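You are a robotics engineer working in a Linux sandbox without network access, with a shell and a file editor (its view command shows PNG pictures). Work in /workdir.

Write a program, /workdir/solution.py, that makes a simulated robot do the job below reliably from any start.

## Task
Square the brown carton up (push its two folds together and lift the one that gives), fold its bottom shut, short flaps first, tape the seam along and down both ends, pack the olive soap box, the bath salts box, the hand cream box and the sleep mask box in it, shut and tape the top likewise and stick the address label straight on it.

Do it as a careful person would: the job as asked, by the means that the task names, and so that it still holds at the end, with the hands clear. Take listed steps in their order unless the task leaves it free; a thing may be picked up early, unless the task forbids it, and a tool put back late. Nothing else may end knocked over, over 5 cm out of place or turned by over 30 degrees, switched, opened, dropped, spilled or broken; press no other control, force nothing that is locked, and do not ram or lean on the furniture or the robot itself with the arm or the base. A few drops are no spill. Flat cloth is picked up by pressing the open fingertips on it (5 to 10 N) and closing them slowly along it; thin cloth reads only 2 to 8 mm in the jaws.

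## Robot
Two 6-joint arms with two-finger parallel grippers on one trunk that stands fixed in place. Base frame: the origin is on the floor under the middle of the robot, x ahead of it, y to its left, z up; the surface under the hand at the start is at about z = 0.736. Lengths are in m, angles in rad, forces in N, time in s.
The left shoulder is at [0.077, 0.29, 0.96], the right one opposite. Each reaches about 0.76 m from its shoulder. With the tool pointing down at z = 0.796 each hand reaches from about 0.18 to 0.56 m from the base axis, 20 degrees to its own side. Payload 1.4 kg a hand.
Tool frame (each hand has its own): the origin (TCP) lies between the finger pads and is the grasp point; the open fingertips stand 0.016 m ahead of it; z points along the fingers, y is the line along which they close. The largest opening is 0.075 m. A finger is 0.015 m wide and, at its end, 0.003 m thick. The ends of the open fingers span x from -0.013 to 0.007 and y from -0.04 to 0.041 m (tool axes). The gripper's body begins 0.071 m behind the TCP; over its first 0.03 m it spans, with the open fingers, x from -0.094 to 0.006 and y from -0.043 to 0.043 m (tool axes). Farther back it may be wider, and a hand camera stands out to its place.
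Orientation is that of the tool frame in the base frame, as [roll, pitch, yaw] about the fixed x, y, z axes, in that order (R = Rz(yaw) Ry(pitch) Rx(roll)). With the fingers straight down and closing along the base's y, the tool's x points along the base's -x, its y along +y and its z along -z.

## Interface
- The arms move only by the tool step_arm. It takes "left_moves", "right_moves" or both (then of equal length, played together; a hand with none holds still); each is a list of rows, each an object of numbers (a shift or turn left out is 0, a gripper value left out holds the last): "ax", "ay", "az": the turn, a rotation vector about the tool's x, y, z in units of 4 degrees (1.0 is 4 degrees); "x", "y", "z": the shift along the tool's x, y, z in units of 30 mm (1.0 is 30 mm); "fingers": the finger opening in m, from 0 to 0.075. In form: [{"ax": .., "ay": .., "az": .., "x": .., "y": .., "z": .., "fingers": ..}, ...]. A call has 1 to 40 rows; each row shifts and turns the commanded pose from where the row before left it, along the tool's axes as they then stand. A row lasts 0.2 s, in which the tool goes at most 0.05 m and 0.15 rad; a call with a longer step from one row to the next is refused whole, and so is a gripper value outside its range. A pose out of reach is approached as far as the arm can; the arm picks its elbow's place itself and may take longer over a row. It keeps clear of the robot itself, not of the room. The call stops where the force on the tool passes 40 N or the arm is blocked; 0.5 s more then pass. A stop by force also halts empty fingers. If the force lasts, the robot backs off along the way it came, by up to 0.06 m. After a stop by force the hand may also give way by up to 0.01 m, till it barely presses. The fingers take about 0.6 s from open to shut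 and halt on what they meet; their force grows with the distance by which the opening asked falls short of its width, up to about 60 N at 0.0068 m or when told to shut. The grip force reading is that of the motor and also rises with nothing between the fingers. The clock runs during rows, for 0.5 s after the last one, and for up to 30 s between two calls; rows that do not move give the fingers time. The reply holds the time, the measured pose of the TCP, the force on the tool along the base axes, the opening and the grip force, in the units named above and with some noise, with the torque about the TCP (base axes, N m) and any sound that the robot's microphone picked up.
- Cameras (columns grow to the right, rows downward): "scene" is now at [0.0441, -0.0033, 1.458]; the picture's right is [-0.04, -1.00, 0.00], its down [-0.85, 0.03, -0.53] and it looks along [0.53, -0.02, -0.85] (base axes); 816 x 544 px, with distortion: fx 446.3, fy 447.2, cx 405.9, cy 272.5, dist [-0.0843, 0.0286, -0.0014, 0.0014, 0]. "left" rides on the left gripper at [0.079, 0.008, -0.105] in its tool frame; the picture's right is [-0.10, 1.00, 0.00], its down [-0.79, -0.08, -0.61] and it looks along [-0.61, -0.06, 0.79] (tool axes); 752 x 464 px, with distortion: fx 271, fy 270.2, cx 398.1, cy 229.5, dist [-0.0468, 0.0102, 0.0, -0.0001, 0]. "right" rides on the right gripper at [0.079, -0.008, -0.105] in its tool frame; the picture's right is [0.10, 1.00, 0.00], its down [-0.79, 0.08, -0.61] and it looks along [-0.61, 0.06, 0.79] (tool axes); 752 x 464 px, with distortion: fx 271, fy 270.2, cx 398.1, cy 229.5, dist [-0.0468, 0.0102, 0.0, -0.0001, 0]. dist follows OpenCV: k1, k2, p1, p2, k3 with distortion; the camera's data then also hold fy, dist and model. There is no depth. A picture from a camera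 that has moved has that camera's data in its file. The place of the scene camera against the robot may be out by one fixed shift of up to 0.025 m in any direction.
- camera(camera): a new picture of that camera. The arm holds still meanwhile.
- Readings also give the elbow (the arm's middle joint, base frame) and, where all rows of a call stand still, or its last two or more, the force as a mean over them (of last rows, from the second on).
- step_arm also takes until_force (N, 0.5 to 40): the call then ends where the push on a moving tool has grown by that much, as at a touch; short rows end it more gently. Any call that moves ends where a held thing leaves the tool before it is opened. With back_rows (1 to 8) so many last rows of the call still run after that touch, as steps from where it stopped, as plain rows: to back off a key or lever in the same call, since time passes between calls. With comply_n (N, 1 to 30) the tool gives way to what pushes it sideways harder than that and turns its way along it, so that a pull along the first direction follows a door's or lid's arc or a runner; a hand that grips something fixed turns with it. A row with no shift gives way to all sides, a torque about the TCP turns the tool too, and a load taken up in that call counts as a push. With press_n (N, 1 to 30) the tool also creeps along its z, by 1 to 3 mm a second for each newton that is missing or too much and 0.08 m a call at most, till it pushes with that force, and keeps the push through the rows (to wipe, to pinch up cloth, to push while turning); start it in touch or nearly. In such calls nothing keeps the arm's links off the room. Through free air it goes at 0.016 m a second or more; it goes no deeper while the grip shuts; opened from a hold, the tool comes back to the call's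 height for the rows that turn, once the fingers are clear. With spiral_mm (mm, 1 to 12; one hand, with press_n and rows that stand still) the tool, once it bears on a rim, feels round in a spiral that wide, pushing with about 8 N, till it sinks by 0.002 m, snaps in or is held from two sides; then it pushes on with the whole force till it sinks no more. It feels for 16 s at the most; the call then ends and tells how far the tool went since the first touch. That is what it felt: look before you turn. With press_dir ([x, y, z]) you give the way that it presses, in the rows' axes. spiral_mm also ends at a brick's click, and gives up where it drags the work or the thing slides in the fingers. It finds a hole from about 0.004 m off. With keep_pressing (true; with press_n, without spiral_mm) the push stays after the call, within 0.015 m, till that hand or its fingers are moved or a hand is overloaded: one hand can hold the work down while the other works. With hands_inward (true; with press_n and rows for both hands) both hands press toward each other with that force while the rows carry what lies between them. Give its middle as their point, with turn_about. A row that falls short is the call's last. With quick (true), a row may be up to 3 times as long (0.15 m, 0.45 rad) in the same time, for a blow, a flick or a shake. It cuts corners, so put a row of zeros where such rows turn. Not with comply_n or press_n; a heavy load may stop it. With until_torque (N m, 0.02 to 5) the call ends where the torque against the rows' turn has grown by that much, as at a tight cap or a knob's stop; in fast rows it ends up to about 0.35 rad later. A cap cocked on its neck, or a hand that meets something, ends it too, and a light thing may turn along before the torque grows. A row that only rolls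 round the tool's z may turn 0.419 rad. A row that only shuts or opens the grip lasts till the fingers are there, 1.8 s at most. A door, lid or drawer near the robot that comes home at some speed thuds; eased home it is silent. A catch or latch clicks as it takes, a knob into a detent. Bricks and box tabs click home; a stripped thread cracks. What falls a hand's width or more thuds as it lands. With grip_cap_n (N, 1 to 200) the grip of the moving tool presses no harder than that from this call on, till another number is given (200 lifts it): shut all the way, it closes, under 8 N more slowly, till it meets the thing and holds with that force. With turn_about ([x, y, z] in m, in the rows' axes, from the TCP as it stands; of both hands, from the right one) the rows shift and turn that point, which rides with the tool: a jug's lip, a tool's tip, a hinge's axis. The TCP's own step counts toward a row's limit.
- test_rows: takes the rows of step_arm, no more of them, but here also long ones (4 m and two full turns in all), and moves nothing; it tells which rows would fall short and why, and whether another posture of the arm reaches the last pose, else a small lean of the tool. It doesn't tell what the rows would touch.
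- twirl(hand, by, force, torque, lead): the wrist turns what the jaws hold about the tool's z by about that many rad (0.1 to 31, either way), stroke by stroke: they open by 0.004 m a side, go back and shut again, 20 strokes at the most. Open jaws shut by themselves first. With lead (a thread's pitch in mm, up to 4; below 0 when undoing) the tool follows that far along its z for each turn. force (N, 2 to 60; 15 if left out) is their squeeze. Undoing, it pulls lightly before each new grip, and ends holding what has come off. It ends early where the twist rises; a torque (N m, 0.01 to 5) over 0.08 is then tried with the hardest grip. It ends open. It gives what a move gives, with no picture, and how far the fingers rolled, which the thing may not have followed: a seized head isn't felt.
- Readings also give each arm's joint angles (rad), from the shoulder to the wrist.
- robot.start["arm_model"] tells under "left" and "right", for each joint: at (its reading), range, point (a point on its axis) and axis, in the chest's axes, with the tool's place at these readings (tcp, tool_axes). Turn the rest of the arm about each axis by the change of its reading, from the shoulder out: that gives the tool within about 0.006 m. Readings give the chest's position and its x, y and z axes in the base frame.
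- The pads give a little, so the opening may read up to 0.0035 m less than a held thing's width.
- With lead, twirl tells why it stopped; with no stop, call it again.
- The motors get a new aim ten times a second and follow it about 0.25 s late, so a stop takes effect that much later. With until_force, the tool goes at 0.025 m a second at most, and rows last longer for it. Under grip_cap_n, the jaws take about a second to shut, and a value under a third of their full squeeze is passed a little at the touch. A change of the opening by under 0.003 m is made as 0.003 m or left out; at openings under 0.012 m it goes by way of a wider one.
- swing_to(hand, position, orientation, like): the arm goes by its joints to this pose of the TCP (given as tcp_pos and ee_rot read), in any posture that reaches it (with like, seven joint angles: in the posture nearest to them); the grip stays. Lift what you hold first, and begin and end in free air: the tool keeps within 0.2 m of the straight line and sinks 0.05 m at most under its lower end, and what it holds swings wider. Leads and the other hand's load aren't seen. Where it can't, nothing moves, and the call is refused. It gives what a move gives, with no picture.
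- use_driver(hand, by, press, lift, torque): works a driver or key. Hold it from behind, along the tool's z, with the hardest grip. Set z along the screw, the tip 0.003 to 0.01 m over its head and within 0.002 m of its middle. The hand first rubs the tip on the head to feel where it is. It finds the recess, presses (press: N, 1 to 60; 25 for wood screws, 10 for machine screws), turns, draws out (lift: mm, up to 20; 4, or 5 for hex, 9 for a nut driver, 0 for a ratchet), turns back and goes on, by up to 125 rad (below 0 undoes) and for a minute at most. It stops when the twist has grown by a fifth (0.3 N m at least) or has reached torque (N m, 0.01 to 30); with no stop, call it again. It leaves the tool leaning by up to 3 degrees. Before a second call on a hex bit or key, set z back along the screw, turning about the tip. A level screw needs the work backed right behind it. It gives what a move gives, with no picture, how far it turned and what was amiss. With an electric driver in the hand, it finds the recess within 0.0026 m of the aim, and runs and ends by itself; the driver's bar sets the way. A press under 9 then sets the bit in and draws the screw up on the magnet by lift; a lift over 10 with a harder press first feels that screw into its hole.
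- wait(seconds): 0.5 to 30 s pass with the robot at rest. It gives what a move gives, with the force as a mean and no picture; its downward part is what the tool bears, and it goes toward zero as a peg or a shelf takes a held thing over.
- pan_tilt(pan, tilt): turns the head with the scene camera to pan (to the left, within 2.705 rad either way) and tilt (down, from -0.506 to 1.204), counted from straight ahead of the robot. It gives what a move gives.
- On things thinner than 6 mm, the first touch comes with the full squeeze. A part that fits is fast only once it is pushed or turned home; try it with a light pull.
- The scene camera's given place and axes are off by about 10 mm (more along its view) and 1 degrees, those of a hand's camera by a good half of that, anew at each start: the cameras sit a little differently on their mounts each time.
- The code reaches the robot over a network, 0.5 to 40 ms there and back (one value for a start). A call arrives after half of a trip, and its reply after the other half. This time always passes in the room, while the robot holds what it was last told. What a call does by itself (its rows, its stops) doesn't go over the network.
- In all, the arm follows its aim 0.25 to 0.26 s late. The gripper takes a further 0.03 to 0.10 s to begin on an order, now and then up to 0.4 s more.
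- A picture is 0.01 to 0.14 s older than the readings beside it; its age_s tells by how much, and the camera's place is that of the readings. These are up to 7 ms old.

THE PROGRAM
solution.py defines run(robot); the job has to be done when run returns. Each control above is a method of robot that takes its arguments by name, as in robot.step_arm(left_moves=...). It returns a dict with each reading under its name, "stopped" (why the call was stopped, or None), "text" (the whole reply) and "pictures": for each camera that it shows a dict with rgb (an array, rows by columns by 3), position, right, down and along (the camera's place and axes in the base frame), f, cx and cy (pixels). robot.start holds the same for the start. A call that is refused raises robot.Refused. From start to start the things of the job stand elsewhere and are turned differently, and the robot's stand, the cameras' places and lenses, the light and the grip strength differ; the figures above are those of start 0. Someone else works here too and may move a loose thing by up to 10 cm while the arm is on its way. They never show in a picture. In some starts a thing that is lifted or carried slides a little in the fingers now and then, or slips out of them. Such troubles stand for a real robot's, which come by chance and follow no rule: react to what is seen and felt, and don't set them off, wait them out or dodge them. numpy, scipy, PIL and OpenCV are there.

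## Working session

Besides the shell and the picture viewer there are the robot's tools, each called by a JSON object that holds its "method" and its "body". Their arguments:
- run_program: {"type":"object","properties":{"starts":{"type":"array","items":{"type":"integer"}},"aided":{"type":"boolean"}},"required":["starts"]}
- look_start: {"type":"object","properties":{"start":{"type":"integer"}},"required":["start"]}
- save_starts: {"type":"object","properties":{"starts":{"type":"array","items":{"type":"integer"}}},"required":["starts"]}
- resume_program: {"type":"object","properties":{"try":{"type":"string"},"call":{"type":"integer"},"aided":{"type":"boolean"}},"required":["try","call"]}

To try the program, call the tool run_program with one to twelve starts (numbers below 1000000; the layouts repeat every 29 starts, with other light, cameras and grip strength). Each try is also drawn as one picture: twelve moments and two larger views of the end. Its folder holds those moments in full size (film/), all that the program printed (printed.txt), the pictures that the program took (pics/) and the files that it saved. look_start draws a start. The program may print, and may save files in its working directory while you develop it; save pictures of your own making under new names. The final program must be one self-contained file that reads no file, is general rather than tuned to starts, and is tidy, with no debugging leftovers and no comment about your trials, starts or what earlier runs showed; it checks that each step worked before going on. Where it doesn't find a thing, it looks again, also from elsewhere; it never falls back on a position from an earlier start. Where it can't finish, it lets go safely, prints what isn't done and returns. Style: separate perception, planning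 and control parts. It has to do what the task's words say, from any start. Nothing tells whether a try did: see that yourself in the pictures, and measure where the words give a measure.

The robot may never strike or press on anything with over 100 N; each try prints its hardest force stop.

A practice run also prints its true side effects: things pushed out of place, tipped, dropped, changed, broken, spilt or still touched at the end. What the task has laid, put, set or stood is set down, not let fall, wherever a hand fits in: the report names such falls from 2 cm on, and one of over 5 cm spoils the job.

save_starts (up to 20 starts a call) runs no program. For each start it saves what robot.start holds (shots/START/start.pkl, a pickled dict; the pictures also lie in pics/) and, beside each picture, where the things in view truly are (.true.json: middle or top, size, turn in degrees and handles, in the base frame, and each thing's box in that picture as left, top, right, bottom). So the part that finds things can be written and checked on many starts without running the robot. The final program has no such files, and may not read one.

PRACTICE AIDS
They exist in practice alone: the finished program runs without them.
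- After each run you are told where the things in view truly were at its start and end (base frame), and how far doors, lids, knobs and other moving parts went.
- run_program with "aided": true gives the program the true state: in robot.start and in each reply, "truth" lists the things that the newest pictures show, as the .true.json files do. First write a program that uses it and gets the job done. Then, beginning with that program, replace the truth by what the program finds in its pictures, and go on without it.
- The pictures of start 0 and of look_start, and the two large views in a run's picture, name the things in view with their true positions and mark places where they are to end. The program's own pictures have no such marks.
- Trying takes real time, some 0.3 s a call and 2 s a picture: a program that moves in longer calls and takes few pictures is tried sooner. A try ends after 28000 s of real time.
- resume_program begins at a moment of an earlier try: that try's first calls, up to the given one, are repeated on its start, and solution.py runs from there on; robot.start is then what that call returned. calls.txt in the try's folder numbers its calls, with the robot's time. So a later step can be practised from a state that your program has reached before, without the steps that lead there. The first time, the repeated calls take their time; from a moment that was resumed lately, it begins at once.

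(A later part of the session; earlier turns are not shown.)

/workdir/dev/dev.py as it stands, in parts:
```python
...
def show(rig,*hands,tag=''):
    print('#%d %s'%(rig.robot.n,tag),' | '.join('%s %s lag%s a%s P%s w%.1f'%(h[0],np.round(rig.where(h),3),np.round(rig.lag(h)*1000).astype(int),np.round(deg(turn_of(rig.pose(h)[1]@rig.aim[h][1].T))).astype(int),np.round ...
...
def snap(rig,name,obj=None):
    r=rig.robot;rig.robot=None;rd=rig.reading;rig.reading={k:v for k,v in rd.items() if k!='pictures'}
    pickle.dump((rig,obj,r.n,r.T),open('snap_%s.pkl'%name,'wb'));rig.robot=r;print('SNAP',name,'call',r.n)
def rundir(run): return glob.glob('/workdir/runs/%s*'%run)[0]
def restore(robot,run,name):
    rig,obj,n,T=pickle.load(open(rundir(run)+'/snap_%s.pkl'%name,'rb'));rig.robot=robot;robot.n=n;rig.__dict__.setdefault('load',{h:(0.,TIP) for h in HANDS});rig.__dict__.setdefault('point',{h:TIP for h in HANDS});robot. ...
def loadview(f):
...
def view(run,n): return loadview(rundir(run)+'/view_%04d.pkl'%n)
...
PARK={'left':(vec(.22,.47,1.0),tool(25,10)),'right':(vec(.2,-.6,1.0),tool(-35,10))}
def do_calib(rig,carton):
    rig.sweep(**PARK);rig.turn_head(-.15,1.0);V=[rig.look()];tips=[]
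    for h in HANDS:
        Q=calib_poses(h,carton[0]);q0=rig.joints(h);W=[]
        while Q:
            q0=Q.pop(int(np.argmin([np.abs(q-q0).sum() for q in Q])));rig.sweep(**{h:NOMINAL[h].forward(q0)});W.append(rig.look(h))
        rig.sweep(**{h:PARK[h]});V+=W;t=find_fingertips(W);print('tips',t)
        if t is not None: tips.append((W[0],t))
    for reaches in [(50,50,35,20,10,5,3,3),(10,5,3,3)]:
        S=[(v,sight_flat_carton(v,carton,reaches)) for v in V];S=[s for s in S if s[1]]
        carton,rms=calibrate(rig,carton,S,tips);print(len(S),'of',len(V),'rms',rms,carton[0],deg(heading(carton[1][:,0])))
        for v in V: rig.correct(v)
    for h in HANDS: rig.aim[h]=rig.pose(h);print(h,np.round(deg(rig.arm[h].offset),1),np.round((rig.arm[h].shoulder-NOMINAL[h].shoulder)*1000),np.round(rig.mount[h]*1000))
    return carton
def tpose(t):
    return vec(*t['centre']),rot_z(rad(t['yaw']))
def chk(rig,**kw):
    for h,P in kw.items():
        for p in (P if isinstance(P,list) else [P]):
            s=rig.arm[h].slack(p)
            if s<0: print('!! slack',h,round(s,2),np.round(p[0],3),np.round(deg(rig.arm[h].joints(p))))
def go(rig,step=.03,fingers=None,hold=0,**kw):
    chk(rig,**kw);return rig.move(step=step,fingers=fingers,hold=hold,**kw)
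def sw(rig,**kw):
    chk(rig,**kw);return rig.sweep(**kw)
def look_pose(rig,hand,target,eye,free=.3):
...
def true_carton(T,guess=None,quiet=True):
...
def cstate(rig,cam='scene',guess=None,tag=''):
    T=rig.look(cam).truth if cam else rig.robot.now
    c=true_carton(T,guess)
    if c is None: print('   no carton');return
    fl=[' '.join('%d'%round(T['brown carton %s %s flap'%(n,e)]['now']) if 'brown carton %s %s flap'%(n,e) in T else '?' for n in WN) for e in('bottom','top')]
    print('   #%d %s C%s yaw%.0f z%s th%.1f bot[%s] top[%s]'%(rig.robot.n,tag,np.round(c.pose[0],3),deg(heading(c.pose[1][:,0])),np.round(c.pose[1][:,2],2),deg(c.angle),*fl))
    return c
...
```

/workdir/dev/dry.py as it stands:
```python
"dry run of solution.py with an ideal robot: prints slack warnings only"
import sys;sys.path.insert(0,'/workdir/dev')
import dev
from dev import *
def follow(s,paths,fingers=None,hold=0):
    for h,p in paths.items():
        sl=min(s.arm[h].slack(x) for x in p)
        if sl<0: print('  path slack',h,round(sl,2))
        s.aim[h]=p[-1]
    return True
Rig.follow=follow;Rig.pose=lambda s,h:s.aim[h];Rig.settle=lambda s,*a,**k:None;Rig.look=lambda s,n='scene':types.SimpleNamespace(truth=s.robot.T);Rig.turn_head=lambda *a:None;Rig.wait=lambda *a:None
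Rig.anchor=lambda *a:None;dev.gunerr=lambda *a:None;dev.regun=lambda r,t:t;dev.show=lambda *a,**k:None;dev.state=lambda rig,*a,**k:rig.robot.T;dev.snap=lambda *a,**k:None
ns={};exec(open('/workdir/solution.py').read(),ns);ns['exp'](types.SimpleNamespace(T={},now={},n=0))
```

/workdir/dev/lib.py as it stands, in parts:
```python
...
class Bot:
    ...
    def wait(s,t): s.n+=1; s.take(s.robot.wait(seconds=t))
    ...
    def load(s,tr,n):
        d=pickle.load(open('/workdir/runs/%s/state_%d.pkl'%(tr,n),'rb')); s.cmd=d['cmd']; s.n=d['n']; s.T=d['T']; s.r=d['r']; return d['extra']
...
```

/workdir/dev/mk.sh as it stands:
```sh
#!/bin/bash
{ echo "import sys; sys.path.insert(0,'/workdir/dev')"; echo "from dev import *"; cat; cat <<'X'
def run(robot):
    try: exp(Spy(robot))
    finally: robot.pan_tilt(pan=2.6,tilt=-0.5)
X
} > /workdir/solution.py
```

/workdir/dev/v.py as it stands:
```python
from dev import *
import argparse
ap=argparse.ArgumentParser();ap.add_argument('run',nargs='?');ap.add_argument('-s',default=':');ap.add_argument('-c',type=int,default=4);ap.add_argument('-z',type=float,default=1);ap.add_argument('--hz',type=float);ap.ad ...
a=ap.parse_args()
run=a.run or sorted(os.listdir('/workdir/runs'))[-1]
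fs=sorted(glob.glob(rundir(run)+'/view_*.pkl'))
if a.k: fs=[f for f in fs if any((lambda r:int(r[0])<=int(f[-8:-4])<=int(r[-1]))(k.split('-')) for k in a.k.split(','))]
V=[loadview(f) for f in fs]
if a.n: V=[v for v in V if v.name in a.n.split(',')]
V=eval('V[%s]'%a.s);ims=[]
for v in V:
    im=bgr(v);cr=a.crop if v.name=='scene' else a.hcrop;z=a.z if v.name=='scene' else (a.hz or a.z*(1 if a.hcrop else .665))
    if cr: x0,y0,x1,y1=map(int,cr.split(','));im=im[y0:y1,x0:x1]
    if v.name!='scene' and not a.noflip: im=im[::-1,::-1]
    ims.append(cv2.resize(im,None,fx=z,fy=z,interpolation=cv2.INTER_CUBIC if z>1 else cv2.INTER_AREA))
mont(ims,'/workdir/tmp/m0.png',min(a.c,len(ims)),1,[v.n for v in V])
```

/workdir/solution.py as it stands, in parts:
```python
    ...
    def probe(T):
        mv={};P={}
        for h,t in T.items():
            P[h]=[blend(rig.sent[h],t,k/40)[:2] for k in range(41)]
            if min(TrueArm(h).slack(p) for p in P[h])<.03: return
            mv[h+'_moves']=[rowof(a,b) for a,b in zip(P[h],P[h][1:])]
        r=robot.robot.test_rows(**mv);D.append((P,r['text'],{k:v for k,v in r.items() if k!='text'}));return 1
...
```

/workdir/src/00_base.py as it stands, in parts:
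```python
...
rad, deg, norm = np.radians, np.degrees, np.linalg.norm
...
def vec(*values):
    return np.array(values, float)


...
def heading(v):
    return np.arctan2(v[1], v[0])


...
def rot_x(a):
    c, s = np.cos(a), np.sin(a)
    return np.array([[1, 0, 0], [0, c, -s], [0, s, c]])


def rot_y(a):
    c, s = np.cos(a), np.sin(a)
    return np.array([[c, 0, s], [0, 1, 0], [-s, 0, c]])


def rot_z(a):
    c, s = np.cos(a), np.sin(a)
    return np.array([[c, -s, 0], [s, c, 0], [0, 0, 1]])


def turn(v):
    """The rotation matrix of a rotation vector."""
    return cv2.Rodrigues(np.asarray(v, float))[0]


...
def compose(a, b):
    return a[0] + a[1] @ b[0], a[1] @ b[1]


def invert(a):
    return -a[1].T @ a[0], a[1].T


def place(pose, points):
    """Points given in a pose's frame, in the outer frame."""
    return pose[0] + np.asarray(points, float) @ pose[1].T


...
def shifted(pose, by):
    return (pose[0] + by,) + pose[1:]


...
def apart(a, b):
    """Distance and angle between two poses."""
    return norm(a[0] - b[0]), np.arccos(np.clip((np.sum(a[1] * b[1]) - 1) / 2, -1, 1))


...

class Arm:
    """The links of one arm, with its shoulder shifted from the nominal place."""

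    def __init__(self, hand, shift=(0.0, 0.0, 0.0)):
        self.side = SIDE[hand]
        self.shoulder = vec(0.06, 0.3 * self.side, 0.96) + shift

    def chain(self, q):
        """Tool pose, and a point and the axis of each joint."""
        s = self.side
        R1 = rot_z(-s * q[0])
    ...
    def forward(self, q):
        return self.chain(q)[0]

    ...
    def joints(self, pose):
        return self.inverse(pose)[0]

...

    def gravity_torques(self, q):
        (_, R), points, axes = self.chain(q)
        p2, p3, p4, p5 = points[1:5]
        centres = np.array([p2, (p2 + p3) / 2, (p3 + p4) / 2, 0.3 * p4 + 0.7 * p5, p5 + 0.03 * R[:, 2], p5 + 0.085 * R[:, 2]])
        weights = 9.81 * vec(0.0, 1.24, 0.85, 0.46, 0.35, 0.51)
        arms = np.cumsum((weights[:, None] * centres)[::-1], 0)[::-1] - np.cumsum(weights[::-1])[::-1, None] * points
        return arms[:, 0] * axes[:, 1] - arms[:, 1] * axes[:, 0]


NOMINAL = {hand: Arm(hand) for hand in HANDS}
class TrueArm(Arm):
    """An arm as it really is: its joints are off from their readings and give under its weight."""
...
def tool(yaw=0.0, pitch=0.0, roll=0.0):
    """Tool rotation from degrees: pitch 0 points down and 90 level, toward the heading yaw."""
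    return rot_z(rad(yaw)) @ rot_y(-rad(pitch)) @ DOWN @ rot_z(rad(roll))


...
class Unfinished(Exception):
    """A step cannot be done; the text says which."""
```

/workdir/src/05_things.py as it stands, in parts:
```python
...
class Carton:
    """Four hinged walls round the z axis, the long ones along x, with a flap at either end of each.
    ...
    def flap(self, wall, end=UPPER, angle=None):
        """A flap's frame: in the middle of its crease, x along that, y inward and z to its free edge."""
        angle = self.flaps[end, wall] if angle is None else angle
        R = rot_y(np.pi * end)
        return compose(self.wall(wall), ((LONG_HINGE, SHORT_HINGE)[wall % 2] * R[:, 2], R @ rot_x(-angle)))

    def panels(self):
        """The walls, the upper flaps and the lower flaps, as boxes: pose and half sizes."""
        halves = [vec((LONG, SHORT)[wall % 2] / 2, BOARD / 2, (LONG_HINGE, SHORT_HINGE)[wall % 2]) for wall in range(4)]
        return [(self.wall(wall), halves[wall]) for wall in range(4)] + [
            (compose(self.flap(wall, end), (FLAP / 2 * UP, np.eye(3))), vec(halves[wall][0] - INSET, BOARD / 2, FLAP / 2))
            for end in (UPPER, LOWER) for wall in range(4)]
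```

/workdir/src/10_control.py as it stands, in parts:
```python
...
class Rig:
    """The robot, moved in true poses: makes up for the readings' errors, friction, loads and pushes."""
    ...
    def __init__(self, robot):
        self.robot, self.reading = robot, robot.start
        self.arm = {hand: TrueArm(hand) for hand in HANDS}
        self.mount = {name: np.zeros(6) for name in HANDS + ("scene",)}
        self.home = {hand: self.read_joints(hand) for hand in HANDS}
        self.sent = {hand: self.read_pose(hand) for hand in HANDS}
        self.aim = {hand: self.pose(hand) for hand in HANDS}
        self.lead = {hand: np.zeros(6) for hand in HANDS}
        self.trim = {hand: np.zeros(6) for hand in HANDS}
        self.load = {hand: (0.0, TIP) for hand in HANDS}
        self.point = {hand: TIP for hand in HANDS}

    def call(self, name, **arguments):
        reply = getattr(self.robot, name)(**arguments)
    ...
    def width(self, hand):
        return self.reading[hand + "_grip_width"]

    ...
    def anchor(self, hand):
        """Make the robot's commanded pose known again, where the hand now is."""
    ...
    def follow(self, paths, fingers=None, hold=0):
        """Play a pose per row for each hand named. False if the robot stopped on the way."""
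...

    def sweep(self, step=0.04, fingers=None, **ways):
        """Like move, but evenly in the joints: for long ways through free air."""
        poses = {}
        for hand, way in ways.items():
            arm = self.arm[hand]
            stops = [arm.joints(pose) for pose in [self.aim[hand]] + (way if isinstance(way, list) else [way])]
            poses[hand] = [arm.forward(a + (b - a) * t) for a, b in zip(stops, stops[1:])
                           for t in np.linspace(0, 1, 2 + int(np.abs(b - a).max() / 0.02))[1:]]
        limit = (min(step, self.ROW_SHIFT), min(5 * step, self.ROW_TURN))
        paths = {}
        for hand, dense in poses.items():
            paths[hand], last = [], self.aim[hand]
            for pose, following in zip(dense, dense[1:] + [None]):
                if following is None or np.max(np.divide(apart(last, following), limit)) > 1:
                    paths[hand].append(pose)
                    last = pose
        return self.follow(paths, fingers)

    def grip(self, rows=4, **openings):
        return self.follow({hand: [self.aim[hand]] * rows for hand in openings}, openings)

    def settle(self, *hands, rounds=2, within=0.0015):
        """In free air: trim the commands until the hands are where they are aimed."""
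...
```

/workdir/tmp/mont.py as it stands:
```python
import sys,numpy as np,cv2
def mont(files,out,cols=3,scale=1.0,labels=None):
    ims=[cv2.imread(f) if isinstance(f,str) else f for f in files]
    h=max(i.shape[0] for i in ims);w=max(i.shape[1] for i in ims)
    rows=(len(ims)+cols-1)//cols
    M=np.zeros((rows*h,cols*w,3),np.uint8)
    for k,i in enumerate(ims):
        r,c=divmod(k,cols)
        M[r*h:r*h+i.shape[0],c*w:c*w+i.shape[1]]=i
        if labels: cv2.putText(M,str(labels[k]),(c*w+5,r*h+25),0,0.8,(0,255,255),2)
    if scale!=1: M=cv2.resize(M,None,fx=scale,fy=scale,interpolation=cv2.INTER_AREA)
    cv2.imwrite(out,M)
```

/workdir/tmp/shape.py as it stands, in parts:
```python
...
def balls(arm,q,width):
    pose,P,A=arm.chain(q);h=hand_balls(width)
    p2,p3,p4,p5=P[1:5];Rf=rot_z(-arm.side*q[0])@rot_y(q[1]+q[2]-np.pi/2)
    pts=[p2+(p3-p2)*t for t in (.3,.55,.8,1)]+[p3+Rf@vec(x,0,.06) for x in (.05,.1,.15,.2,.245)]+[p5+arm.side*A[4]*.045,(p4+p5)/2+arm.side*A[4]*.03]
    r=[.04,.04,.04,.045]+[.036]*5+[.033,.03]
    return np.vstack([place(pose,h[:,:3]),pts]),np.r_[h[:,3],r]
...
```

View /workdir/tmp/m0.png

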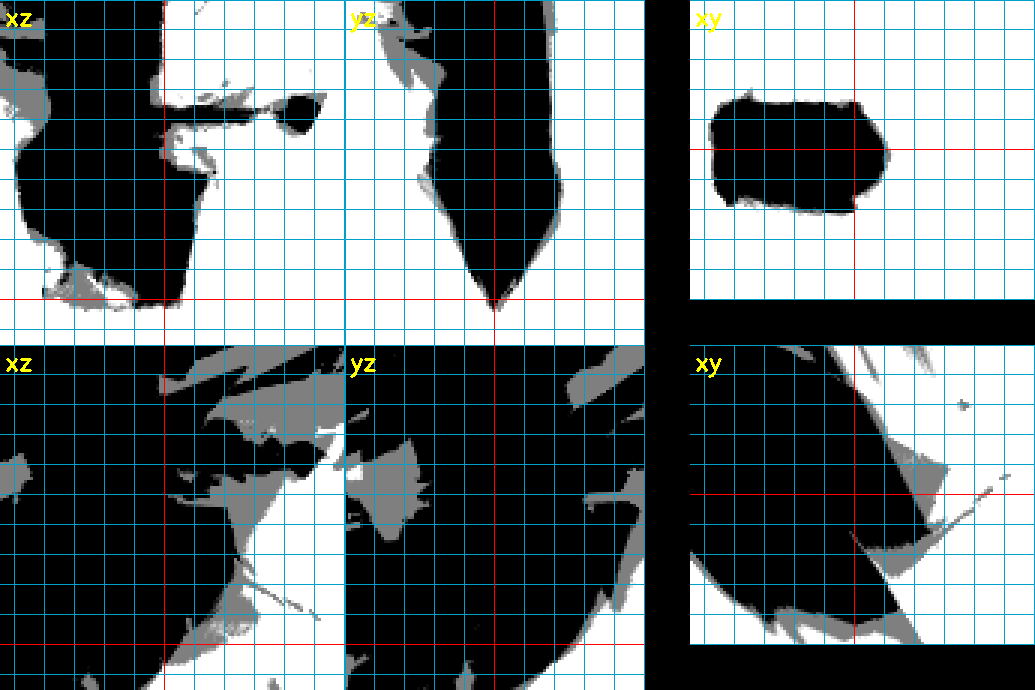

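```bash
cd /workdir && python3 - <<'E'
s=open('src/00_base.py').read()
s=s.replace('''

class Arm:''','''

# Balls (x, y, z, radius) that cover one finger, from its inner face outward, and the rest of the hand.
FINGER_BALLS = np.array([(0.001, 0.001, 0.012, 0.004), (-0.004, 0.003, 0.002, 0.005)]
                        + [(x, 0.006, -0.012, 0.0065) for x in (-0.002, -0.018)]
                        + [(x, 0.01, -0.03, 0.0105) for x in (-0.006, -0.023, -0.04)]
                        + [(x, 0.018, -0.057, 0.0165) for x in (-0.011, -0.042, -0.073)])
HAND_BALLS = np.array([(x, y, -0.086, 0.017) for x in (-0.079, -0.056, -0.032, -0.009) for y in (-0.029, 0.0, 0.029)]
                      + [(x, 0.0, -0.123, 0.01) for x in (0.0, 0.02, 0.04, 0.06)] + [(0.089, 0.0, -0.121, 0.02)]
                      + [(-0.044, 0.0, z, 0.031) for z in (-0.115, -0.14, -0.166)])


def hand_balls(width):
    finger = FINGER_BALLS + (0.0, width / 2, 0.0, 0.0)
    return np.vstack([finger, finger * (1, -1, 1, 1), HAND_BALLS])


class Arm:''')
s=s.replace('''    def gravity_torques(self, q):''','''    def balls(self, q, width):
        """Centres and radii of balls that cover the fingers, the hand and the arm, in that order."""
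        pose, points, axes = self.chain(q)
        p2, p3, p4, p5 = points[1:5]
        hand, wrist = hand_balls(width), self.side * axes[4]
        fore = rot_z(-self.side * q[0]) @ vec(np.sin(q[1] + q[2]), 0, np.cos(q[1] + q[2]))
        centres = [place(pose, hand[:, :3]), p5 + 0.05 * wrist, p5 + 0.025 * wrist, (p4 + p5) / 2 + 0.03 * wrist,
                   p4 - np.outer((0.0, 0.04, 0.08, 0.12, 0.16, 0.2), fore), p3 + np.outer((0.0, 0.2, 0.4, 0.6, 0.8), p2 - p3)]
        return np.vstack(centres), np.r_[hand[:, 3], [0.033] * 3, [0.038] * 6, [0.042] * 5]

    def gravity_torques(self, q):''')
open('src/00_base.py','w').write(s)
E
cat > tmp/guard.py <<'E'
import sys;sys.path.insert(0,'/workdir/dev')
from dev import *
import re
D,sent,W=pickle.load(open(rundir('025')+'/probe.pkl','rb'));print(W)
B=lambda h,p:NOMINAL[h].balls(NOMINAL[h].joints(p),W[h])
for P,t,_ in D[:70]:
    m=re.search(r'\(row (\d+): ([^;]*)',t);k=int(m[1]) if m else 40
    b,r=B('right',P['right'][k]);n=43
    plate=np.hypot(np.maximum(b[:n+3,0]-.13,0),np.maximum(b[:n+3,2]-.88,0))-r[:n+3]
    base=np.hypot(np.maximum(np.hypot(b[:n,0]-.06,b[:n,1]+.3)-.045,0),np.maximum(b[:n,2]-1.0,0))-r[:n]
    up=(norm(b[:n,None]-b[None,-5:],axis=2)-r[-5:]).min(1)-r[:n]
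    if m or min(plate.min(),base.min(),up.min())<.03: print('X' if m else '.',*['%s %d(%d)'%(nm,d.min()*1000,d.argmin()) for nm,d in (('plate',plate),('base',base),('up',up))],np.round(b[plate.argmin()],3))
R=[]
for P,t,_ in D[70:]:
    ks=[int(x) for x in re.findall(r'\(row (\d+):',t)];k=min(ks) if ks else 40
    o=[]
    for kk in (k-1,k):
        (a,ra),(b,rb)=B('left',P['left'][kk]),B('right',P['right'][kk]);d=norm(a[:,None]-b[None],axis=2)-ra[:,None]-rb;o.append(int(d.min()*1000))
    R.append((o[1],'X' if ks else '.',*map(int,np.unravel_index(d.argmin(),d.shape))))
print(' '.join('%d%s(%d,%d)'%r for r in sorted(R)))
E
python3 tmp/guard.py
```

```text
{'left': 0.0, 'right': 0.0751}
. plate 23(36) base 214(36) up 202(42) [ 0.122 -0.573  0.923]
. plate -15(36) base 161(36) up 160(36) [ 0.071 -0.527  0.885]
X plate -5(1) base 26(36) up 7(36) [ 0.094 -0.209  0.878]
. plate 77(7) base 39(31) up 10(36) [ 0.163 -0.306  0.968]
. plate -20(36) base 119(36) up 166(42) [ 0.117 -0.476  0.836]
X plate 10(36) base 91(17) up 103(39) [ 0.104 -0.109  0.91 ]
X plate 71(36) base 12(36) up 17(36) [ 0.133 -0.324  0.971]
X plate 48(36) base 15(36) up 41(36) [ 0.112 -0.238  0.949]
. plate 21(0) base 118(17) up 110(36) [ 0.156 -0.07   0.878]
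. plate 5(36) base -3(36) up 58(36) [ 0.117 -0.324  0.905]
. plate 85(10) base 11(16) up 19(18) [ 0.156 -0.301  0.966]
X plate 24(7) base 56(7) up 99(36) [ 0.171 -0.339  0.875]
X plate 15(17) base 16(36) up 28(36) [ 0.158 -0.346  0.895]
X plate 24(36) base 64(36) up 92(36) [ 0.169 -0.23   0.901]
. plate 16(31) base 22(36) up 39(36) [ 0.162 -0.174  0.89 ]
. plate 55(7) base 15(36) up 9(36) [ 0.15  -0.13   0.949]
X plate -5(1) base 5(9) up 50(39) [ 0.124 -0.409  0.875]
. plate 15(14) base 194(36) up 180(36) [ 0.156 -0.671  0.883]
X plate 51(36) base 11(36) up 30(36) [ 0.137 -0.294  0.951]
X plate -10(36) base 19(36) up 92(36) [ 0.14  -0.271  0.877]
X plate 66(36) base 2(36) up 22(36) [ 0.108 -0.348  0.967]
X plate 21(7) base 9(36) up 9(36) [ 0.144 -0.131  0.916]
X plate 19(36) base 100(8) up 115(39) [ 0.147 -0.536  0.915]
. plate 20(0) base 27(36) up 1(36) [ 0.098 -0.197  0.904]
X plate -20(36) base 47(39) up 62(39) [ 0.102 -0.103  0.875]
. plate 24(8) base -1(39) up 33(39) [ 0.138 -0.228  0.92 ]
. plate 13(16) base 265(36) up 192(36) [ 0.153 -0.657  0.888]
. plate -12(17) base 299(7) up 209(39) [ 0.103 -0.756  0.884]
X plate -12(36) base 42(36) up 90(39) [ 0.099 -0.199  0.887]
. plate 53(0) base 28(7) up 52(7) [ 0.179 -0.297  0.911]
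X plate 10(2) base 48(36) up 39(36) [ 0.146 -0.145  0.885]
X plate 52(0) base 4(7) up 15(7) [ 0.132 -0.277  0.937]
X plate 16(36) base 66(36) up 81(36) [ 0.082 -0.171  0.916]
. plate 55(0) base 50(36) up 15(36) [ 0.085 -0.169  0.94 ]
X plate 56(14) base 15(36) up 32(36) [ 0.183 -0.337  0.921]
. plate 20(0) base 58(9) up 71(9) [ 0.153 -0.428  0.889]
X plate 30(16) base 13(18) up 47(38) [ 0.154 -0.316  0.913]
X plate 77(17) base 8(36) up 9(36) [ 0.221 -0.381  0.905]
X plate 0(12) base 26(18) up 59(18) [ 0.13  -0.222  0.886]
. plate -6(12) base 126(36) up 97(36) [ 0.085 -0.59   0.872]
X plate 24(0) base -10(36) up 1(36) [ 0.157 -0.205  0.889]
. plate 3(2) base 84(39) up 92(39) [ 0.133 -0.513  0.89 ]
X plate 26(7) base 51(7) up 70(36) [ 0.173 -0.313  0.887]
. plate -5(36) base 47(36) up 91(36) [ 0.099 -0.405  0.895]
X plate 27(10) base 9(17) up 20(17) [ 0.117 -0.244  0.911]
. plate 14(17) base 124(36) up 119(36) [ 0.134 -0.608  0.911]
X plate 15(7) base 47(8) up 90(39) [ 0.16  -0.35   0.889]
. plate -1(36) base 131(17) up 158(39) [ 0.148 -0.06   0.88 ]
X plate -20(36) base 88(39) up 89(39) [ 0.043 -0.479  0.837]
-60.(43,45) -55.(43,44) -52.(37,37) -45.(38,38) -40.(41,40) -38.(18,37) -38.(36,42) -37.(21,37) -31.(40,21) -30X(37,25) -27.(28,27) -27.(37,20) -27X(24,9) -25.(43,44) -24.(19,8) -24X(19,8) -24X(38,36) -23.(4,21) -23.(7,29) -23.(36,28) -23.(37,1) -23X(36,36) -22.(38,36) -22X(4,25) -21.(8,4) -21.(14,8) -21.(28,8) -21.(31,30) -20.(32,36) -20X(26,8) -19.(3,28) -18.(35,17) -18.(37,35) -18.(40,21) -18X(17,9) -17.(8,10) -17.(29,35) -17X(23,7) -17X(23,22) -17X(36,32) -17X(40,31) -16.(16,7) -16.(26,4) -16.(41,36) -15.(21,31) -15.(25,2) -15.(35,32) -15.(40,14) -15X(36,39) -15X(38,36) -13.(40,29) -12.(14,9) -12X(20,40) -12X(37,36) -10.(6,4) -10.(30,36) -10X(41,19) -8.(17,2) -8X(36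,33) -6X(22,41) -4X(20,39) -1.(29,36) 0X(20,34) 2.(29,6) 2X(29,22) 3X(20,41) 3X(40,41) 5X(40,8) 6X(29,36) 8X(40,40) 9X(19,22) 10.(12,10) 10X(19,8) 10X(34,36) 11X(20,9) 11X(40,40) 15.(36,36) 17X(19,7) 17X(40,40) 17X(40,40) 19X(40,40) 20X(40,40) 22X(20,40) 25X(40,40) 27.(9,19) 31.(29,9) 32.(20,0) 34.(4,0) 56.(42,50) 99.(0,0)
```

```bash
cd /workdir && cat > src/50_plan.py <<'E'


# ======================================================================================
# Planning: what is in the way, and ways round it
# ======================================================================================

TRUNK = ((vec(-0.1, 0.0, 0.6), np.eye(3)), vec(0.245, 0.53, 0.295))


def box_gaps(boxes, centres):
    """The distance of each point from each box, below 0 inside; boxes by points."""
    middles, axes, halves = boxes
    beyond = np.abs((centres[None] - middles[:, None]) @ axes) - halves[:, None]
    return norm(np.maximum(beyond, 0), axis=2) + np.minimum(beyond.max(2), 0)


def stacked(boxes):
    return tuple(np.array(part) for part in zip(*[(pose[0], pose[1], half) for pose, half in boxes]))


class Space:
    """The room that one arm has: between the table, the robot itself and the things, given as boxes."""

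    def __init__(self, rig, hand, table, boxes, width=None, touch=(), other="now"):
        """The fingertips and what they hold may meet the boxes in `touch`. `other` is the other hand's pose, or None."""
        self.arm, self.table = rig.arm[hand], table
        self.width = rig.width(hand) if width is None else width
        self.held = rig.held[hand]
        self.boxes, self.touch = stacked([TRUNK] + list(boxes) + list(touch)), len(touch)
        mate = rig.arm[OTHER[hand]]
        self.mate = None
        if other is not None:
            q = rig.joints(OTHER[hand]) if isinstance(other, str) else mate.joints(other)
            self.mate = self._balls(mate, q, rig.width(OTHER[hand]), rig.held[OTHER[hand]])

    @staticmethod
    def _balls(arm, q, width, held):
        centres, radii = arm.balls(q, width)
        return np.vstack([place(arm.forward(q), held[:, :3]), centres]) if len(held) else centres, np.r_[held[:, 3], radii]

    def gap(self, q):
        """The least distance to anything at these joint angles."""
        centres, radii = self._balls(self.arm, q, self.width, self.held)
        tips = np.r_[:len(self.held) + 4, len(self.held) + len(FINGER_BALLS) + np.arange(4)]
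        gaps = np.vstack([box_gaps(self.boxes, centres), centres[:, 2] - self.table]) - radii
        if self.touch:
            gaps[-1 - self.touch:, tips] = 1.0
        foot = np.vstack([centres[-5:], self.arm.shoulder, self.arm.shoulder - 0.05 * UP])
        least = min(gaps.min(), (norm(centres[:-14, None] - foot, axis=2).min(1) - radii[:-14]).min() - 0.058)
        if self.mate:
            least = min(least, (norm(centres[:, None] - self.mate[0], axis=2) - self.mate[1] - radii[:, None]).min() - 0.02)
        return least

    def ease(self, *poses):
        """How far the worst of these poses is from a collision or the arm's limits, in m; below 0 it fails."""
        slack = 0.1 * min(self.arm.slack(pose) for pose in poses)
        return slack if slack < 0 else min(slack, *(self.gap(self.arm.joints(pose)) for pose in poses))

    def route(self, start, goal, margin=0.02):
        """Joint angles to pass on the way from start to goal, found by growing two random trees; None if there is none."""
        ends = [(q, min(margin, self.gap(q)) - 0.002) for q in (start, goal)]

        def reach(a, b):
            """How far it is free from a toward b, as a fraction."""
            count = 1 + int(np.abs((b - a) * (1, 1, 1, 0.6, 0.5, 0.4)).max() / 0.035)
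            for k in range(1, count + 1):
                q = a + (b - a) * k / count
                if self.gap(q) < min(margin, *(gap + 0.03 * norm(q - end) for end, gap in ends)):
                    return (k - 1) / count
            return 1.0

        if reach(start, goal) == 1:
            return [goal]
        rng, trees = np.random.default_rng(0), [[[start]], [[goal]]]
        low, high = JOINT_MIN + self.arm.offset + 0.03, JOINT_MAX + self.arm.offset - 0.03
        low[2] = 0.45
        for attempt in range(600):
            target = np.clip(rng.normal(start + (goal - start) * rng.random(), 0.25 + attempt / 300), low, high)
            for tree in trees[::1 - 2 * (attempt % 2)]:
                branch = min(tree, key=lambda branch: norm(branch[-1] - target))
                part = reach(branch[-1], target)
                if part == 0:
                    break
                target = branch[-1] + (target - branch[-1]) * part
                tree.append(branch + [target])
            if part == 1:
                stops = trees[0][-1] + trees[1][-1][-2::-1]
                stops = [a + (b - a) * t for a, b in zip(stops, stops[1:]) for t in (0, 1 / 3, 2 / 3)] + [goal]
                way = [0]
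                while way[-1] < len(stops) - 1:
                    way.append(next((k for k in range(len(stops) - 1, way[-1] + 1, -1)
                                     if reach(stops[way[-1]], stops[k]) == 1), way[-1] + 1))
                return [stops[k] for k in way[1:]]
        return None
E
python3 - <<'E'
s=open('src/10_control.py').read()
s=s.replace('''        self.point = {hand: TIP for hand in HANDS}
''','''        self.point = {hand: TIP for hand in HANDS}
        self.held = {hand: np.zeros((0, 4)) for hand in HANDS}
''')
i=s.index('    def sweep(');j=s.index('    def grip(')
s=s[:i]+'''    def sweep(self, step=0.04, fingers=None, **ways):
        """Move each hand named evenly in its joints through these joint angles: for long ways through free air."""
        limit = (min(step, self.ROW_SHIFT), min(5 * step, self.ROW_TURN))
        paths = {}
        for hand, way in ways.items():
            arm, path = self.arm[hand], [self.aim[hand]]
            for a, b in zip([arm.joints(self.aim[hand])] + way, way):
                dense = [arm.forward(a + (b - a) * t) for t in np.linspace(0, 1, 2 + int(np.abs(b - a).max() / 0.015))]
                for pose, following in zip(dense[1:], dense[2:]):
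                    if np.max(np.divide(apart(path[-1], following), limit)) > 1:
                        path.append(pose)
                path += [dense[-1]] * 2
            paths[hand] = path[1:-1]
        return self.follow(paths, fingers)

'''+s[j:]
open('src/10_control.py','w').write(s)
s=open('dev/dev.py').read()
s=s.replace("rig.__dict__.setdefault('load'","rig.__dict__.setdefault('held',{h:np.zeros((0,4)) for h in HANDS});rig.__dict__.setdefault('load'")
s=s.replace("chk(rig,**kw);return rig.sweep(**kw)","chk(rig,**kw);return rig.sweep(**{h:[rig.arm[h].joints(p) for p in (P if isinstance(P,list) else [P])] for h,P in kw.items()})")
s=s.replace("rig.sweep(**PARK)","sw(rig,**PARK)").replace("rig.sweep(**{h:NOMINAL[h].forward(q0)})","sw(rig,**{h:NOMINAL[h].forward(q0)})").replace("rig.sweep(**{h:PARK[h]})","sw(rig,**{h:PARK[h]})")
s+='''
def true_boxes(T,skip=()):
    return [(tpose(t),vec(*t['size'])/2) for n,t in T.items() if 'size' in t and 'centre' in t and not n.startswith('brown carton') and n not in skip]
def travel(rig,hand,goal,boxes,table=.741,**kw):
    S=Space(rig,hand,table,boxes);e=S.ease(goal)
    if e<0: print('!! ease',hand,round(e,3),round(rig.arm[hand].slack(goal),2))
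    way=S.route(rig.arm[hand].joints(rig.aim[hand]),rig.arm[hand].joints(goal))
    if way is None: raise Unfinished('no route')
    return rig.sweep(**{hand:way},**kw)
'''
open('dev/dev.py','w').write(s)
s=open('dev/dry.py').read()
s=s.replace("Rig.anchor=","""Rig.joints=lambda s,h:s.arm[h].joints(s.aim[h]);dev.cstate=lambda rig,cam=0,guess=None,tag='':guess
Rig.anchor=""").replace("        s.aim[h]=p[-1]\n","        s.aim[h]=p[-1]\n        if fingers and h in fingers: s.reading[h+'_grip_width']=fingers[h]\n")
open('dev/dry.py','w').write(s)
E
dev/mk.sh <<'E'
def exp(robot):
    rig,F=restore(robot,'022','sixty')
    for h in HANDS: rig.anchor(h)
    c=true_carton(view('022',111).truth);table=F[0][2];O=true_boxes(robot.T)
    ex,ey=F[1][:,0],F[1][:,1];yaw=deg(heading(ey))
    go(rig,left=shifted(rig.aim['left'],UP*.1-ex*.02),right=shifted(rig.aim['right'],UP*.05))
    g=place(c.flap(FAR),(.06,0,.061))
    S=Space(rig,'right',table,O,.06,other=None)
    def plan(p,a): 
        R=rot_z(rad(yaw))@rot_y(-rad(p))@rot_x(rad(a))@tool(0,0,-90);return [(g-ey*.025+UP*.005,R),(g,R)]
    best=max(itertools.product(range(30,80,5),range(-40,70,10)),key=lambda k:min(S.ease(*plan(*k)),.012)+k[0]*1e-4-abs(k[1])*3e-5);print(best,S.ease(*plan(*best)))
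    P=plan(*best);R=P[0][1];rig.grip(right=.06,left=.06)
    travel(rig,'left',(vec(.33,.15,1.03),tool(0,10)),O);travel(rig,'right',P[0],O+c.panels())
    go(rig,right=P[1],step=.015);rig.settle('right');show(rig,'right');cstate(rig)
    rig.grip(right=.028)
    go(rig,right=(g+UP*.03+ey*.01,R),step=.008,fingers={'right':0.0},hold=2);show(rig,'right');cstate(rig)
    snap(rig,'flap',F)
    for dz,dy,p in ((.08,.015,0),(.12,.04,0),(.15,.08,5),(.18,.11,10),(.2,.12,15)):
        go(rig,right=(g+UP*dz+ey*dy,turn(-ex*rad(p))@R),step=.015);show(rig,'right');cstate(rig,guess=c)
    snap(rig,'hang',F)
E
python3 dev/dry.py
```

```text
(45, 0) 0.016418283580897166
```

{"method": "resume_program", "body": {"try": "022_start14", "call": 111, "aided": true}}

```text
start 14: the program ran to its end; ended at 176 s after 24 calls; force stops 0; side effects: supply carton back bottom is still touched; picture: runs/026_start14/film.png
truly, at the start (base frame, m): brown carton middle [0.415, -0.135, 0.743], turned -92.0 degrees; olive soap box middle [0.365, 0.076, 0.757], turned 79.0 degrees; brown carton inside top [0.371, -0.133, 0.824], turned -92.0 degrees; bath salts box middle [0.437, 0.221, 0.763], turned 77.0 degrees; hand cream box middle [0.474, 0.082, 0.757], turned 60.0 degrees; sleep mask box middle [0.337, 0.208, 0.755], turned 159.0 degrees; address label middle [0.608, 0.067, 0.816], turned -90.0 degrees; brown carton left bottom flap middle [0.329, -0.101, 0.749], turned to 0.0 degrees (shut 90.0, open 0.0); brown carton front bottom flap middle [0.324, -0.131, 0.743], turned to 0.0 degrees (shut 90.0, open 0.0); brown carton left wall middle [0.416, -0.104, 0.749], turned to 2.0 degrees (shut 90.0, open 0.0); brown carton back bottom flap middle [0.318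, -0.291, 0.752], turned to 0.0 degrees (shut 90.0, open 0.0); brown carton back wall middle [0.409, -0.294, 0.752], turned to 178.0 degrees (shut 90.0, open 0.0); brown carton left top flap middle [0.504, -0.108, 0.749], turned to 0.0 degrees (shut 90.0, open 0.0); twine spool middle [0.407, 0.32, 0.786], turned -87.0 degrees; brown carton front top flap middle [0.507, -0.138, 0.743], turned to 0.0 degrees (shut 90.0, open 0.0); brown carton back top flap middle [0.5, -0.298, 0.752], turned to 0.0 degrees (shut 90.0, open 0.0)
truly, at the end (base frame, m): brown carton middle [0.403, -0.142, 0.861], turned -93.0 degrees; olive soap box middle [0.365, 0.076, 0.757], turned 79.0 degrees; hand cream box middle [0.474, 0.082, 0.757], turned 60.0 degrees; address label middle [0.608, 0.067, 0.816], turned -90.0 degrees; brown carton back bottom flap middle [0.427, -0.27, 0.996], turned to -6.7 degrees (shut 90.0, open 0.0); brown carton right bottom flap middle [0.383, -0.315, 0.962], turned to -0.0 degrees (shut 90.0, open 0.0); brown carton front bottom flap middle [0.35, -0.138, 0.935], turned to 0.2 degrees (shut 90.0, open 0.0); brown carton left bottom flap middle [0.395, -0.093, 0.96], turned to -0.0 degrees (shut 90.0, open 0.0); brown carton back wall middle [0.476, -0.274, 0.919], turned to 144.5 degrees (shut 90.0, open 0.0); brown carton right wall middle [0.433, -0.319, 0.891], turned to 35.5 degrees (shut 90.0, open 0.0); brown carton left wall middle [0.446, -0.097, 0.889], turned to 35.5 degrees (shut 90.0, open 0.0); brown carton back top flap middle [0.529, -0.278, 0.845], turned to -0.8 degrees (shut 90.0, open 0.0); brown carton right top flap middle [0.484, -0.322, 0.82], turned to 1.1 degrees (shut 90.0, open 0.0); brown carton left top flap middle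 [0.497, -0.1, 0.818], turned to -1.3 degrees (shut 90.0, open 0.0); brown carton front top flap middle [0.457, -0.145, 0.787], turned to 1.4 degrees (shut 90.0, open 0.0); label feeder middle [0.634, 0.067, 0.778], turned -90.0 degrees
truly, parts that move: brown carton left bottom flap turns from 90 (shut) to 0 (open) degrees: 0 at the start, 0 to 0 on the way, -0 at the end; brown carton front bottom flap turns from 90 (shut) to 0 (open) degrees: 0 at the start, 0 to 0.2 on the way, 0.2 at the end; brown carton left wall turns from 90 (shut) to 0 (open) degrees: 2 at the start, 2 to 35.5 on the way, 35.5 at the end; brown carton back bottom flap turns from 90 (shut) to 0 (open) degrees: 0 at the start, -16.8 to 0 on the way, -6.7 at the end; brown carton back wall turns from 90 (shut) to 0 (open) degrees: 178 at the start, 144.5 to 178 on the way, 144.5 at the end; brown carton left top flap turns from 90 (shut) to 0 (open) degrees: 0 at the start, -1.3 to 1.5 on the way, -1.3 at the end; brown carton front top flap turns from 90 (shut) to 0 (open) degrees: 0 at the start, 0 to 1.4 on the way, 1.4 at the end; brown carton back top flap turns from 90 (shut) to 0 (open) degrees: 0 at the start, -0.8 to 0 on the way, -0.8 at the end
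(45, 0) 0.016418283580897166
#114  r [ 0.314 -0.208  0.813] lag[ 1  1 -1] a[0 0 0] P[-1  0  1] w59.9
   #115  C[ 0.414 -0.202  0.784] yaw-92 z[-1.    0.03 -0.  ] th29.5 bot[0 0 0 0] top[? 0 0 ?]
#117  r [ 0.329 -0.208  0.85 ] lag[5 1 6] a[ 1 -2 -1] P[ 0  0 -3] w3.7
   #118  C[ 0.415 -0.194  0.794] yaw-94 z[-0.92  0.06  0.38] th2.0 bot[0 0 -17 0] top[? 1 -1 ?]
SNAP flap call 118
#119  r [ 0.329 -0.209  0.895] lag[1 0 1] a[ 0 -1  0] P[ 2 -1 -2] w3.3
   #120  C[ 0.403 -0.194  0.821] yaw-93 z[-0.85  0.05  0.52] th9.2 bot[0 0 -11 0] top[? 1 -1 ?]
#121  r [ 0.353 -0.209  0.931] lag[-1  1 -3] a[1 0 0] P[-1  0  0] w3.3
   #122  C[ 0.413 -0.196  0.841] yaw-93 z[-0.81  0.04  0.59] th20.3 bot[0 0 -8 0] top[? 1 -1 ?]
#123  r [ 0.39  -0.21   0.957] lag[-2  2 -6] a[1 1 0] P[ 0 -1  1] w3.3
   #124  C[ 0.434 -0.197  0.857] yaw-92 z[-0.72  0.03  0.69] th25.5 bot[0 0 -7 0] top[? 1 -1 ?]
#125  r [ 0.417 -0.213  0.983] lag[-5  0 -9] a[0 2 0] P[0 0 1] w3.3
   #126  C[ 0.442 -0.206  0.873] yaw-92 z[-0.65  0.04  0.76] th33.5 bot[0 0 -7 0] top[? 1 -1 ?]
#127  r [ 0.426 -0.213  1.003] lag[-4  0 -9] a[0 2 0] P[0 0 1] w3.3
   #128  C[ 0.439 -0.207  0.89 ] yaw-93 z[-0.58  0.04  0.81] th35.5 bot[0 0 -7 0] top[? 1 -1 ?]
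SNAP hang call 128
```

```bash
cd /workdir && python3 dev/v.py -c 4 -z .7
```

```text
(no output)
```

View /workdir/tmp/m0.png

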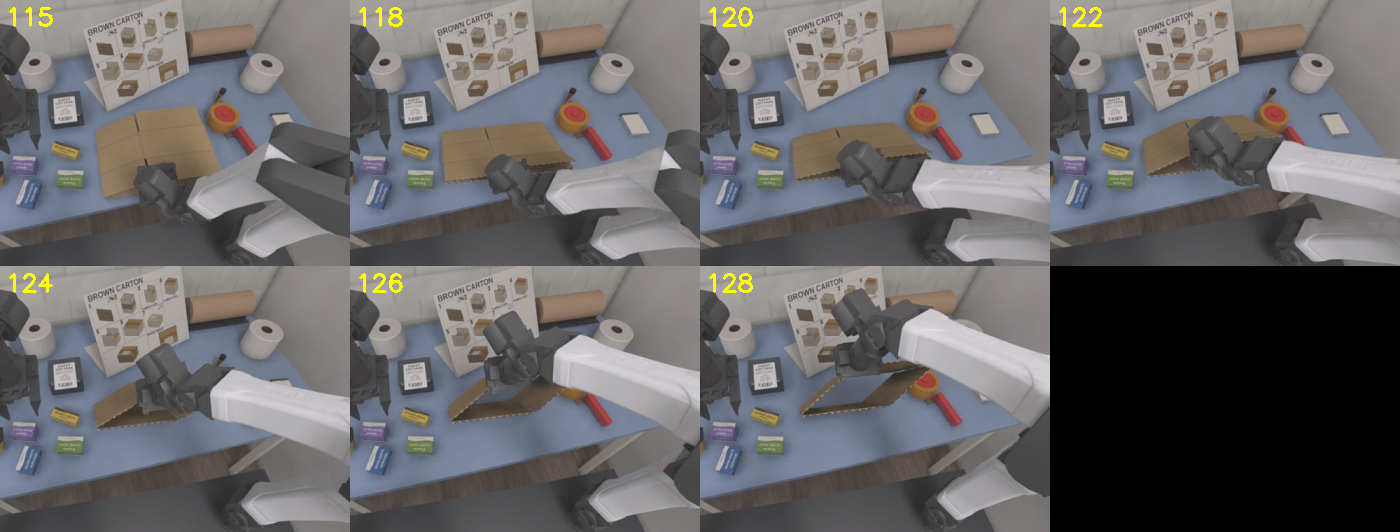

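```bash
cd /workdir
cat >> dev/dev.py <<'E'
def flap_grip(c,wall,end=UPPER,along=0.,depth=.025,tilt=0.,flip=0,angle=None):
    return compose(c.flap(wall,end,angle),(vec(along,0,FLAP-depth),rot_y(tilt)@rot_z(np.pi*flip)@DOWN))
def back(p,d): return shifted(p,-p[1][:,2]*d)
E
dev/mk.sh <<'E'
def exp(robot):
    rig,F=restore(robot,'026','hang')
    c=true_carton(view('026',128).truth);table=F[0][2];O=true_boxes(robot.T)
    TC=compose(invert(c.pose),rig.pose('right'))
    goal=(vec(.39,-.165,table+.1315),rot_z(rad(-92)));c.pose=goal
    P=compose(goal,TC)
    go(rig,right=shifted(P,UP*.025),step=.015);c=cstate(rig,guess=c)
    go(rig,right=shifted(P,UP*.002),step=.006);cstate(rig,None,c);rig.grip(right=.05)
    go(rig,right=back(P,.06));travel(rig,'right',(vec(.3,-.4,1.05),tool(0,0)),O+c.panels());c=cstate(rig,guess=c)
    snap(rig,'stand',(F,c))
    def shape(th): return Carton((vec(.36,-.04,table+.19),rot_z(rad(-92-(th-33)*.2))),rad(th))
    K={}
    for h in HANDS:
        S=Space(rig,h,table,O,.05,other=None);al=.03*SIDE[h]
        def plan(t,f,c): return flap_grip(c,END_WALL[h],along=.03,tilt=rad(t),flip=f)
        sc=lambda k:min(S.ease(back(plan(*k,c),.05),*[plan(*k,x) for x in [c]+[shape(t) for t in (33,90,120,155)]]),.02)-abs(k[0])*1e-4
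        K[h]=max(itertools.product(range(-30,31,10),(0,1)),key=sc);print(h,K[h],sc(K[h]))
    G=lambda c,d=0:{h:back(flap_grip(c,END_WALL[h],along=.03,tilt=rad(K[h][0]),flip=K[h][1]),d) for h in HANDS}
    for h in HANDS: travel(rig,h,G(c,.05)[h],O+c.panels())
    go(rig,step=.015,**G(c));rig.settle(*HANDS);rig.grip(left=0,right=0);show(rig);cstate(rig,guess=c)
    c.pose=shifted(c.pose,UP*.06);go(rig,step=.015,**G(c))
    def to(*ths):
        go(rig,step=.015,**{h:[G(shape(t))[h] for t in ths] for h in HANDS});show(rig);cstate(rig,guess=c)
    to(33);snap(rig,'two',(F,K))
    to(50,70,90)
    for i in range(2): rig.wait(30)
    to(70,50)
    rig.grip(left=.05);cstate(rig,guess=c)
E
python3 dev/dry.py
```

```text
!! slack right -0.32 [ 0.454 -0.176  1.017] [ 23.  48.  26. 110.  87. -65.]
  path slack right -0.32
!! slack right -0.14 [ 0.454 -0.176  0.994] [ 23.  43.  42. 100.  87. -65.]
  path slack right -0.26
  path slack right -0.14
!! slack right -0.48 [ 0.46  -0.177  1.051] [ 22.  52.  14. 119.  87. -66.]
  path slack right -0.48
!! ease right -0.001 -0.01
  path slack right -0.44
left (30, 1) -0.006427866363095356
right (-10, 0) 0.004153386727714682
```

```bash
cd /workdir && cat tmp/lay.py; python3 - <<'E'
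import sys;sys.path.insert(0,'/workdir/dev')
from dev import *
A=TrueArm('right')
for p in (-30,-15,0,15,30,45,60,75,90):
    o=[]
    for z in (.76,.85,.92,.98,1.04,1.1):
        r=[r for r in np.arange(.1,.8,.01) if A.slack((vec(.06+r,-.3+.044,z),tool(0,p,-90)))>.03];o.append('%.2f-%.2f'%(r[0],r[-1]) if r else '    -    ')
    print('%3d'%p,*o)
E
python3 tmp/lay.py
```

```text
import sys; sys.path.insert(0,'/workdir/dev')
from dev import *
import json
def layout(s):
    T={}
    for c in ('scene','left','right'):
        for t in json.load(open('/workdir/shots/%d/pics/000_%s.true.json'%(s,c)))['things']: T[t['name']]=t
    return T
if __name__=='__main__':
    ims=[];K=260
    px=lambda p:np.int32(np.round(np.column_stack([(0.45-np.atleast_2d(p)[:,1])*K,(0.9-np.atleast_2d(p)[:,0])*K])))
    for s in range(29):
        T=layout(s);im=np.full((int(.75*K),int(1.2*K),3),255,np.uint8)
        for g in np.arange(-.7,.9,.1):
            cv2.line(im,tuple(px(vec(0,g))[0]),tuple(px(vec(1,g))[0]),(225,225,225) if abs(g)>.01 else (150,150,150));cv2.line(im,tuple(px(vec(g,-1))[0]),tuple(px(vec(g,1))[0]),(225,225,225) if abs(g-.4)>.01 else (150,150,150))
        def rect(c,sz,yaw,col,t=1):
            P=place((vec(c[0],c[1],0),rot_z(rad(yaw))),[(a*sz[0]/2,b*sz[1]/2,0) for a,b in((1,1),(1,-1),(-1,-1),(-1,1))]);cv2.polylines(im,[px(P)],True,col,t)
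        C=true_flat(T);rect(C[0],(.38,.263),deg(heading(C[1][:,0])),(0,100,200),2)
        for n,t in T.items():
            if 'carton' in n and 'leaflet' not in n or 'size' not in t or 'centre' not in t: continue
            rect(t['centre'],t['size'],t['yaw'],(0,0,255) if 'gun' in n else (0,160,0) if 'box' in n else (255,0,0) if 'label' in n else (0,0,0))
        ims.append(im)
    mont(ims,'/workdir/tmp/m0.png',5,1,list(range(29)))
    names={}
    for s in range(29):
        for n in layout(s): names[n]=names.get(n,0)+1
    print(names)
-30 0.10-0.37 0.10-0.31 0.10-0.20     -         -         -    
-15 0.10-0.46 0.10-0.42 0.10-0.35     -         -         -    
  0 0.10-0.52 0.10-0.50 0.10-0.47 0.10-0.41     -         -    
 15 0.13-0.58 0.10-0.57 0.10-0.54 0.10-0.51 0.14-0.46     -    
 30 0.20-0.64 0.10-0.63 0.10-0.61 0.10-0.59 0.13-0.55 0.17-0.50
 45 0.25-0.69 0.10-0.69 0.10-0.67 0.11-0.65 0.14-0.62 0.16-0.58
 60 0.10-0.72 0.10-0.73 0.10-0.72 0.13-0.71 0.15-0.69 0.16-0.66
 75 0.10-0.73 0.10-0.75 0.10-0.75 0.15-0.75 0.16-0.73 0.17-0.71
 90 0.10-0.72 0.10-0.75 0.10-0.76 0.36-0.76 0.28-0.75 0.18-0.74
{'brown carton': 26, 'olive soap box': 29, 'brown carton inside': 29, 'bath salts box': 29, 'hand cream box': 29, 'sleep mask box': 29, 'address label': 29, 'brown carton left bottom flap': 29, 'brown carton front bottom flap': 29, 'brown carton left wall': 29, 'brown carton back bottom flap': 29, 'brown carton back wall': 29, 'brown carton left top flap': 28, 'brown carton front top flap': 26, 'brown carton back top flap': 20, 'twine spool': 29, 'brown carton right bottom flap': 4, 'label feeder': 5, 'toilet roll': 3}
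```

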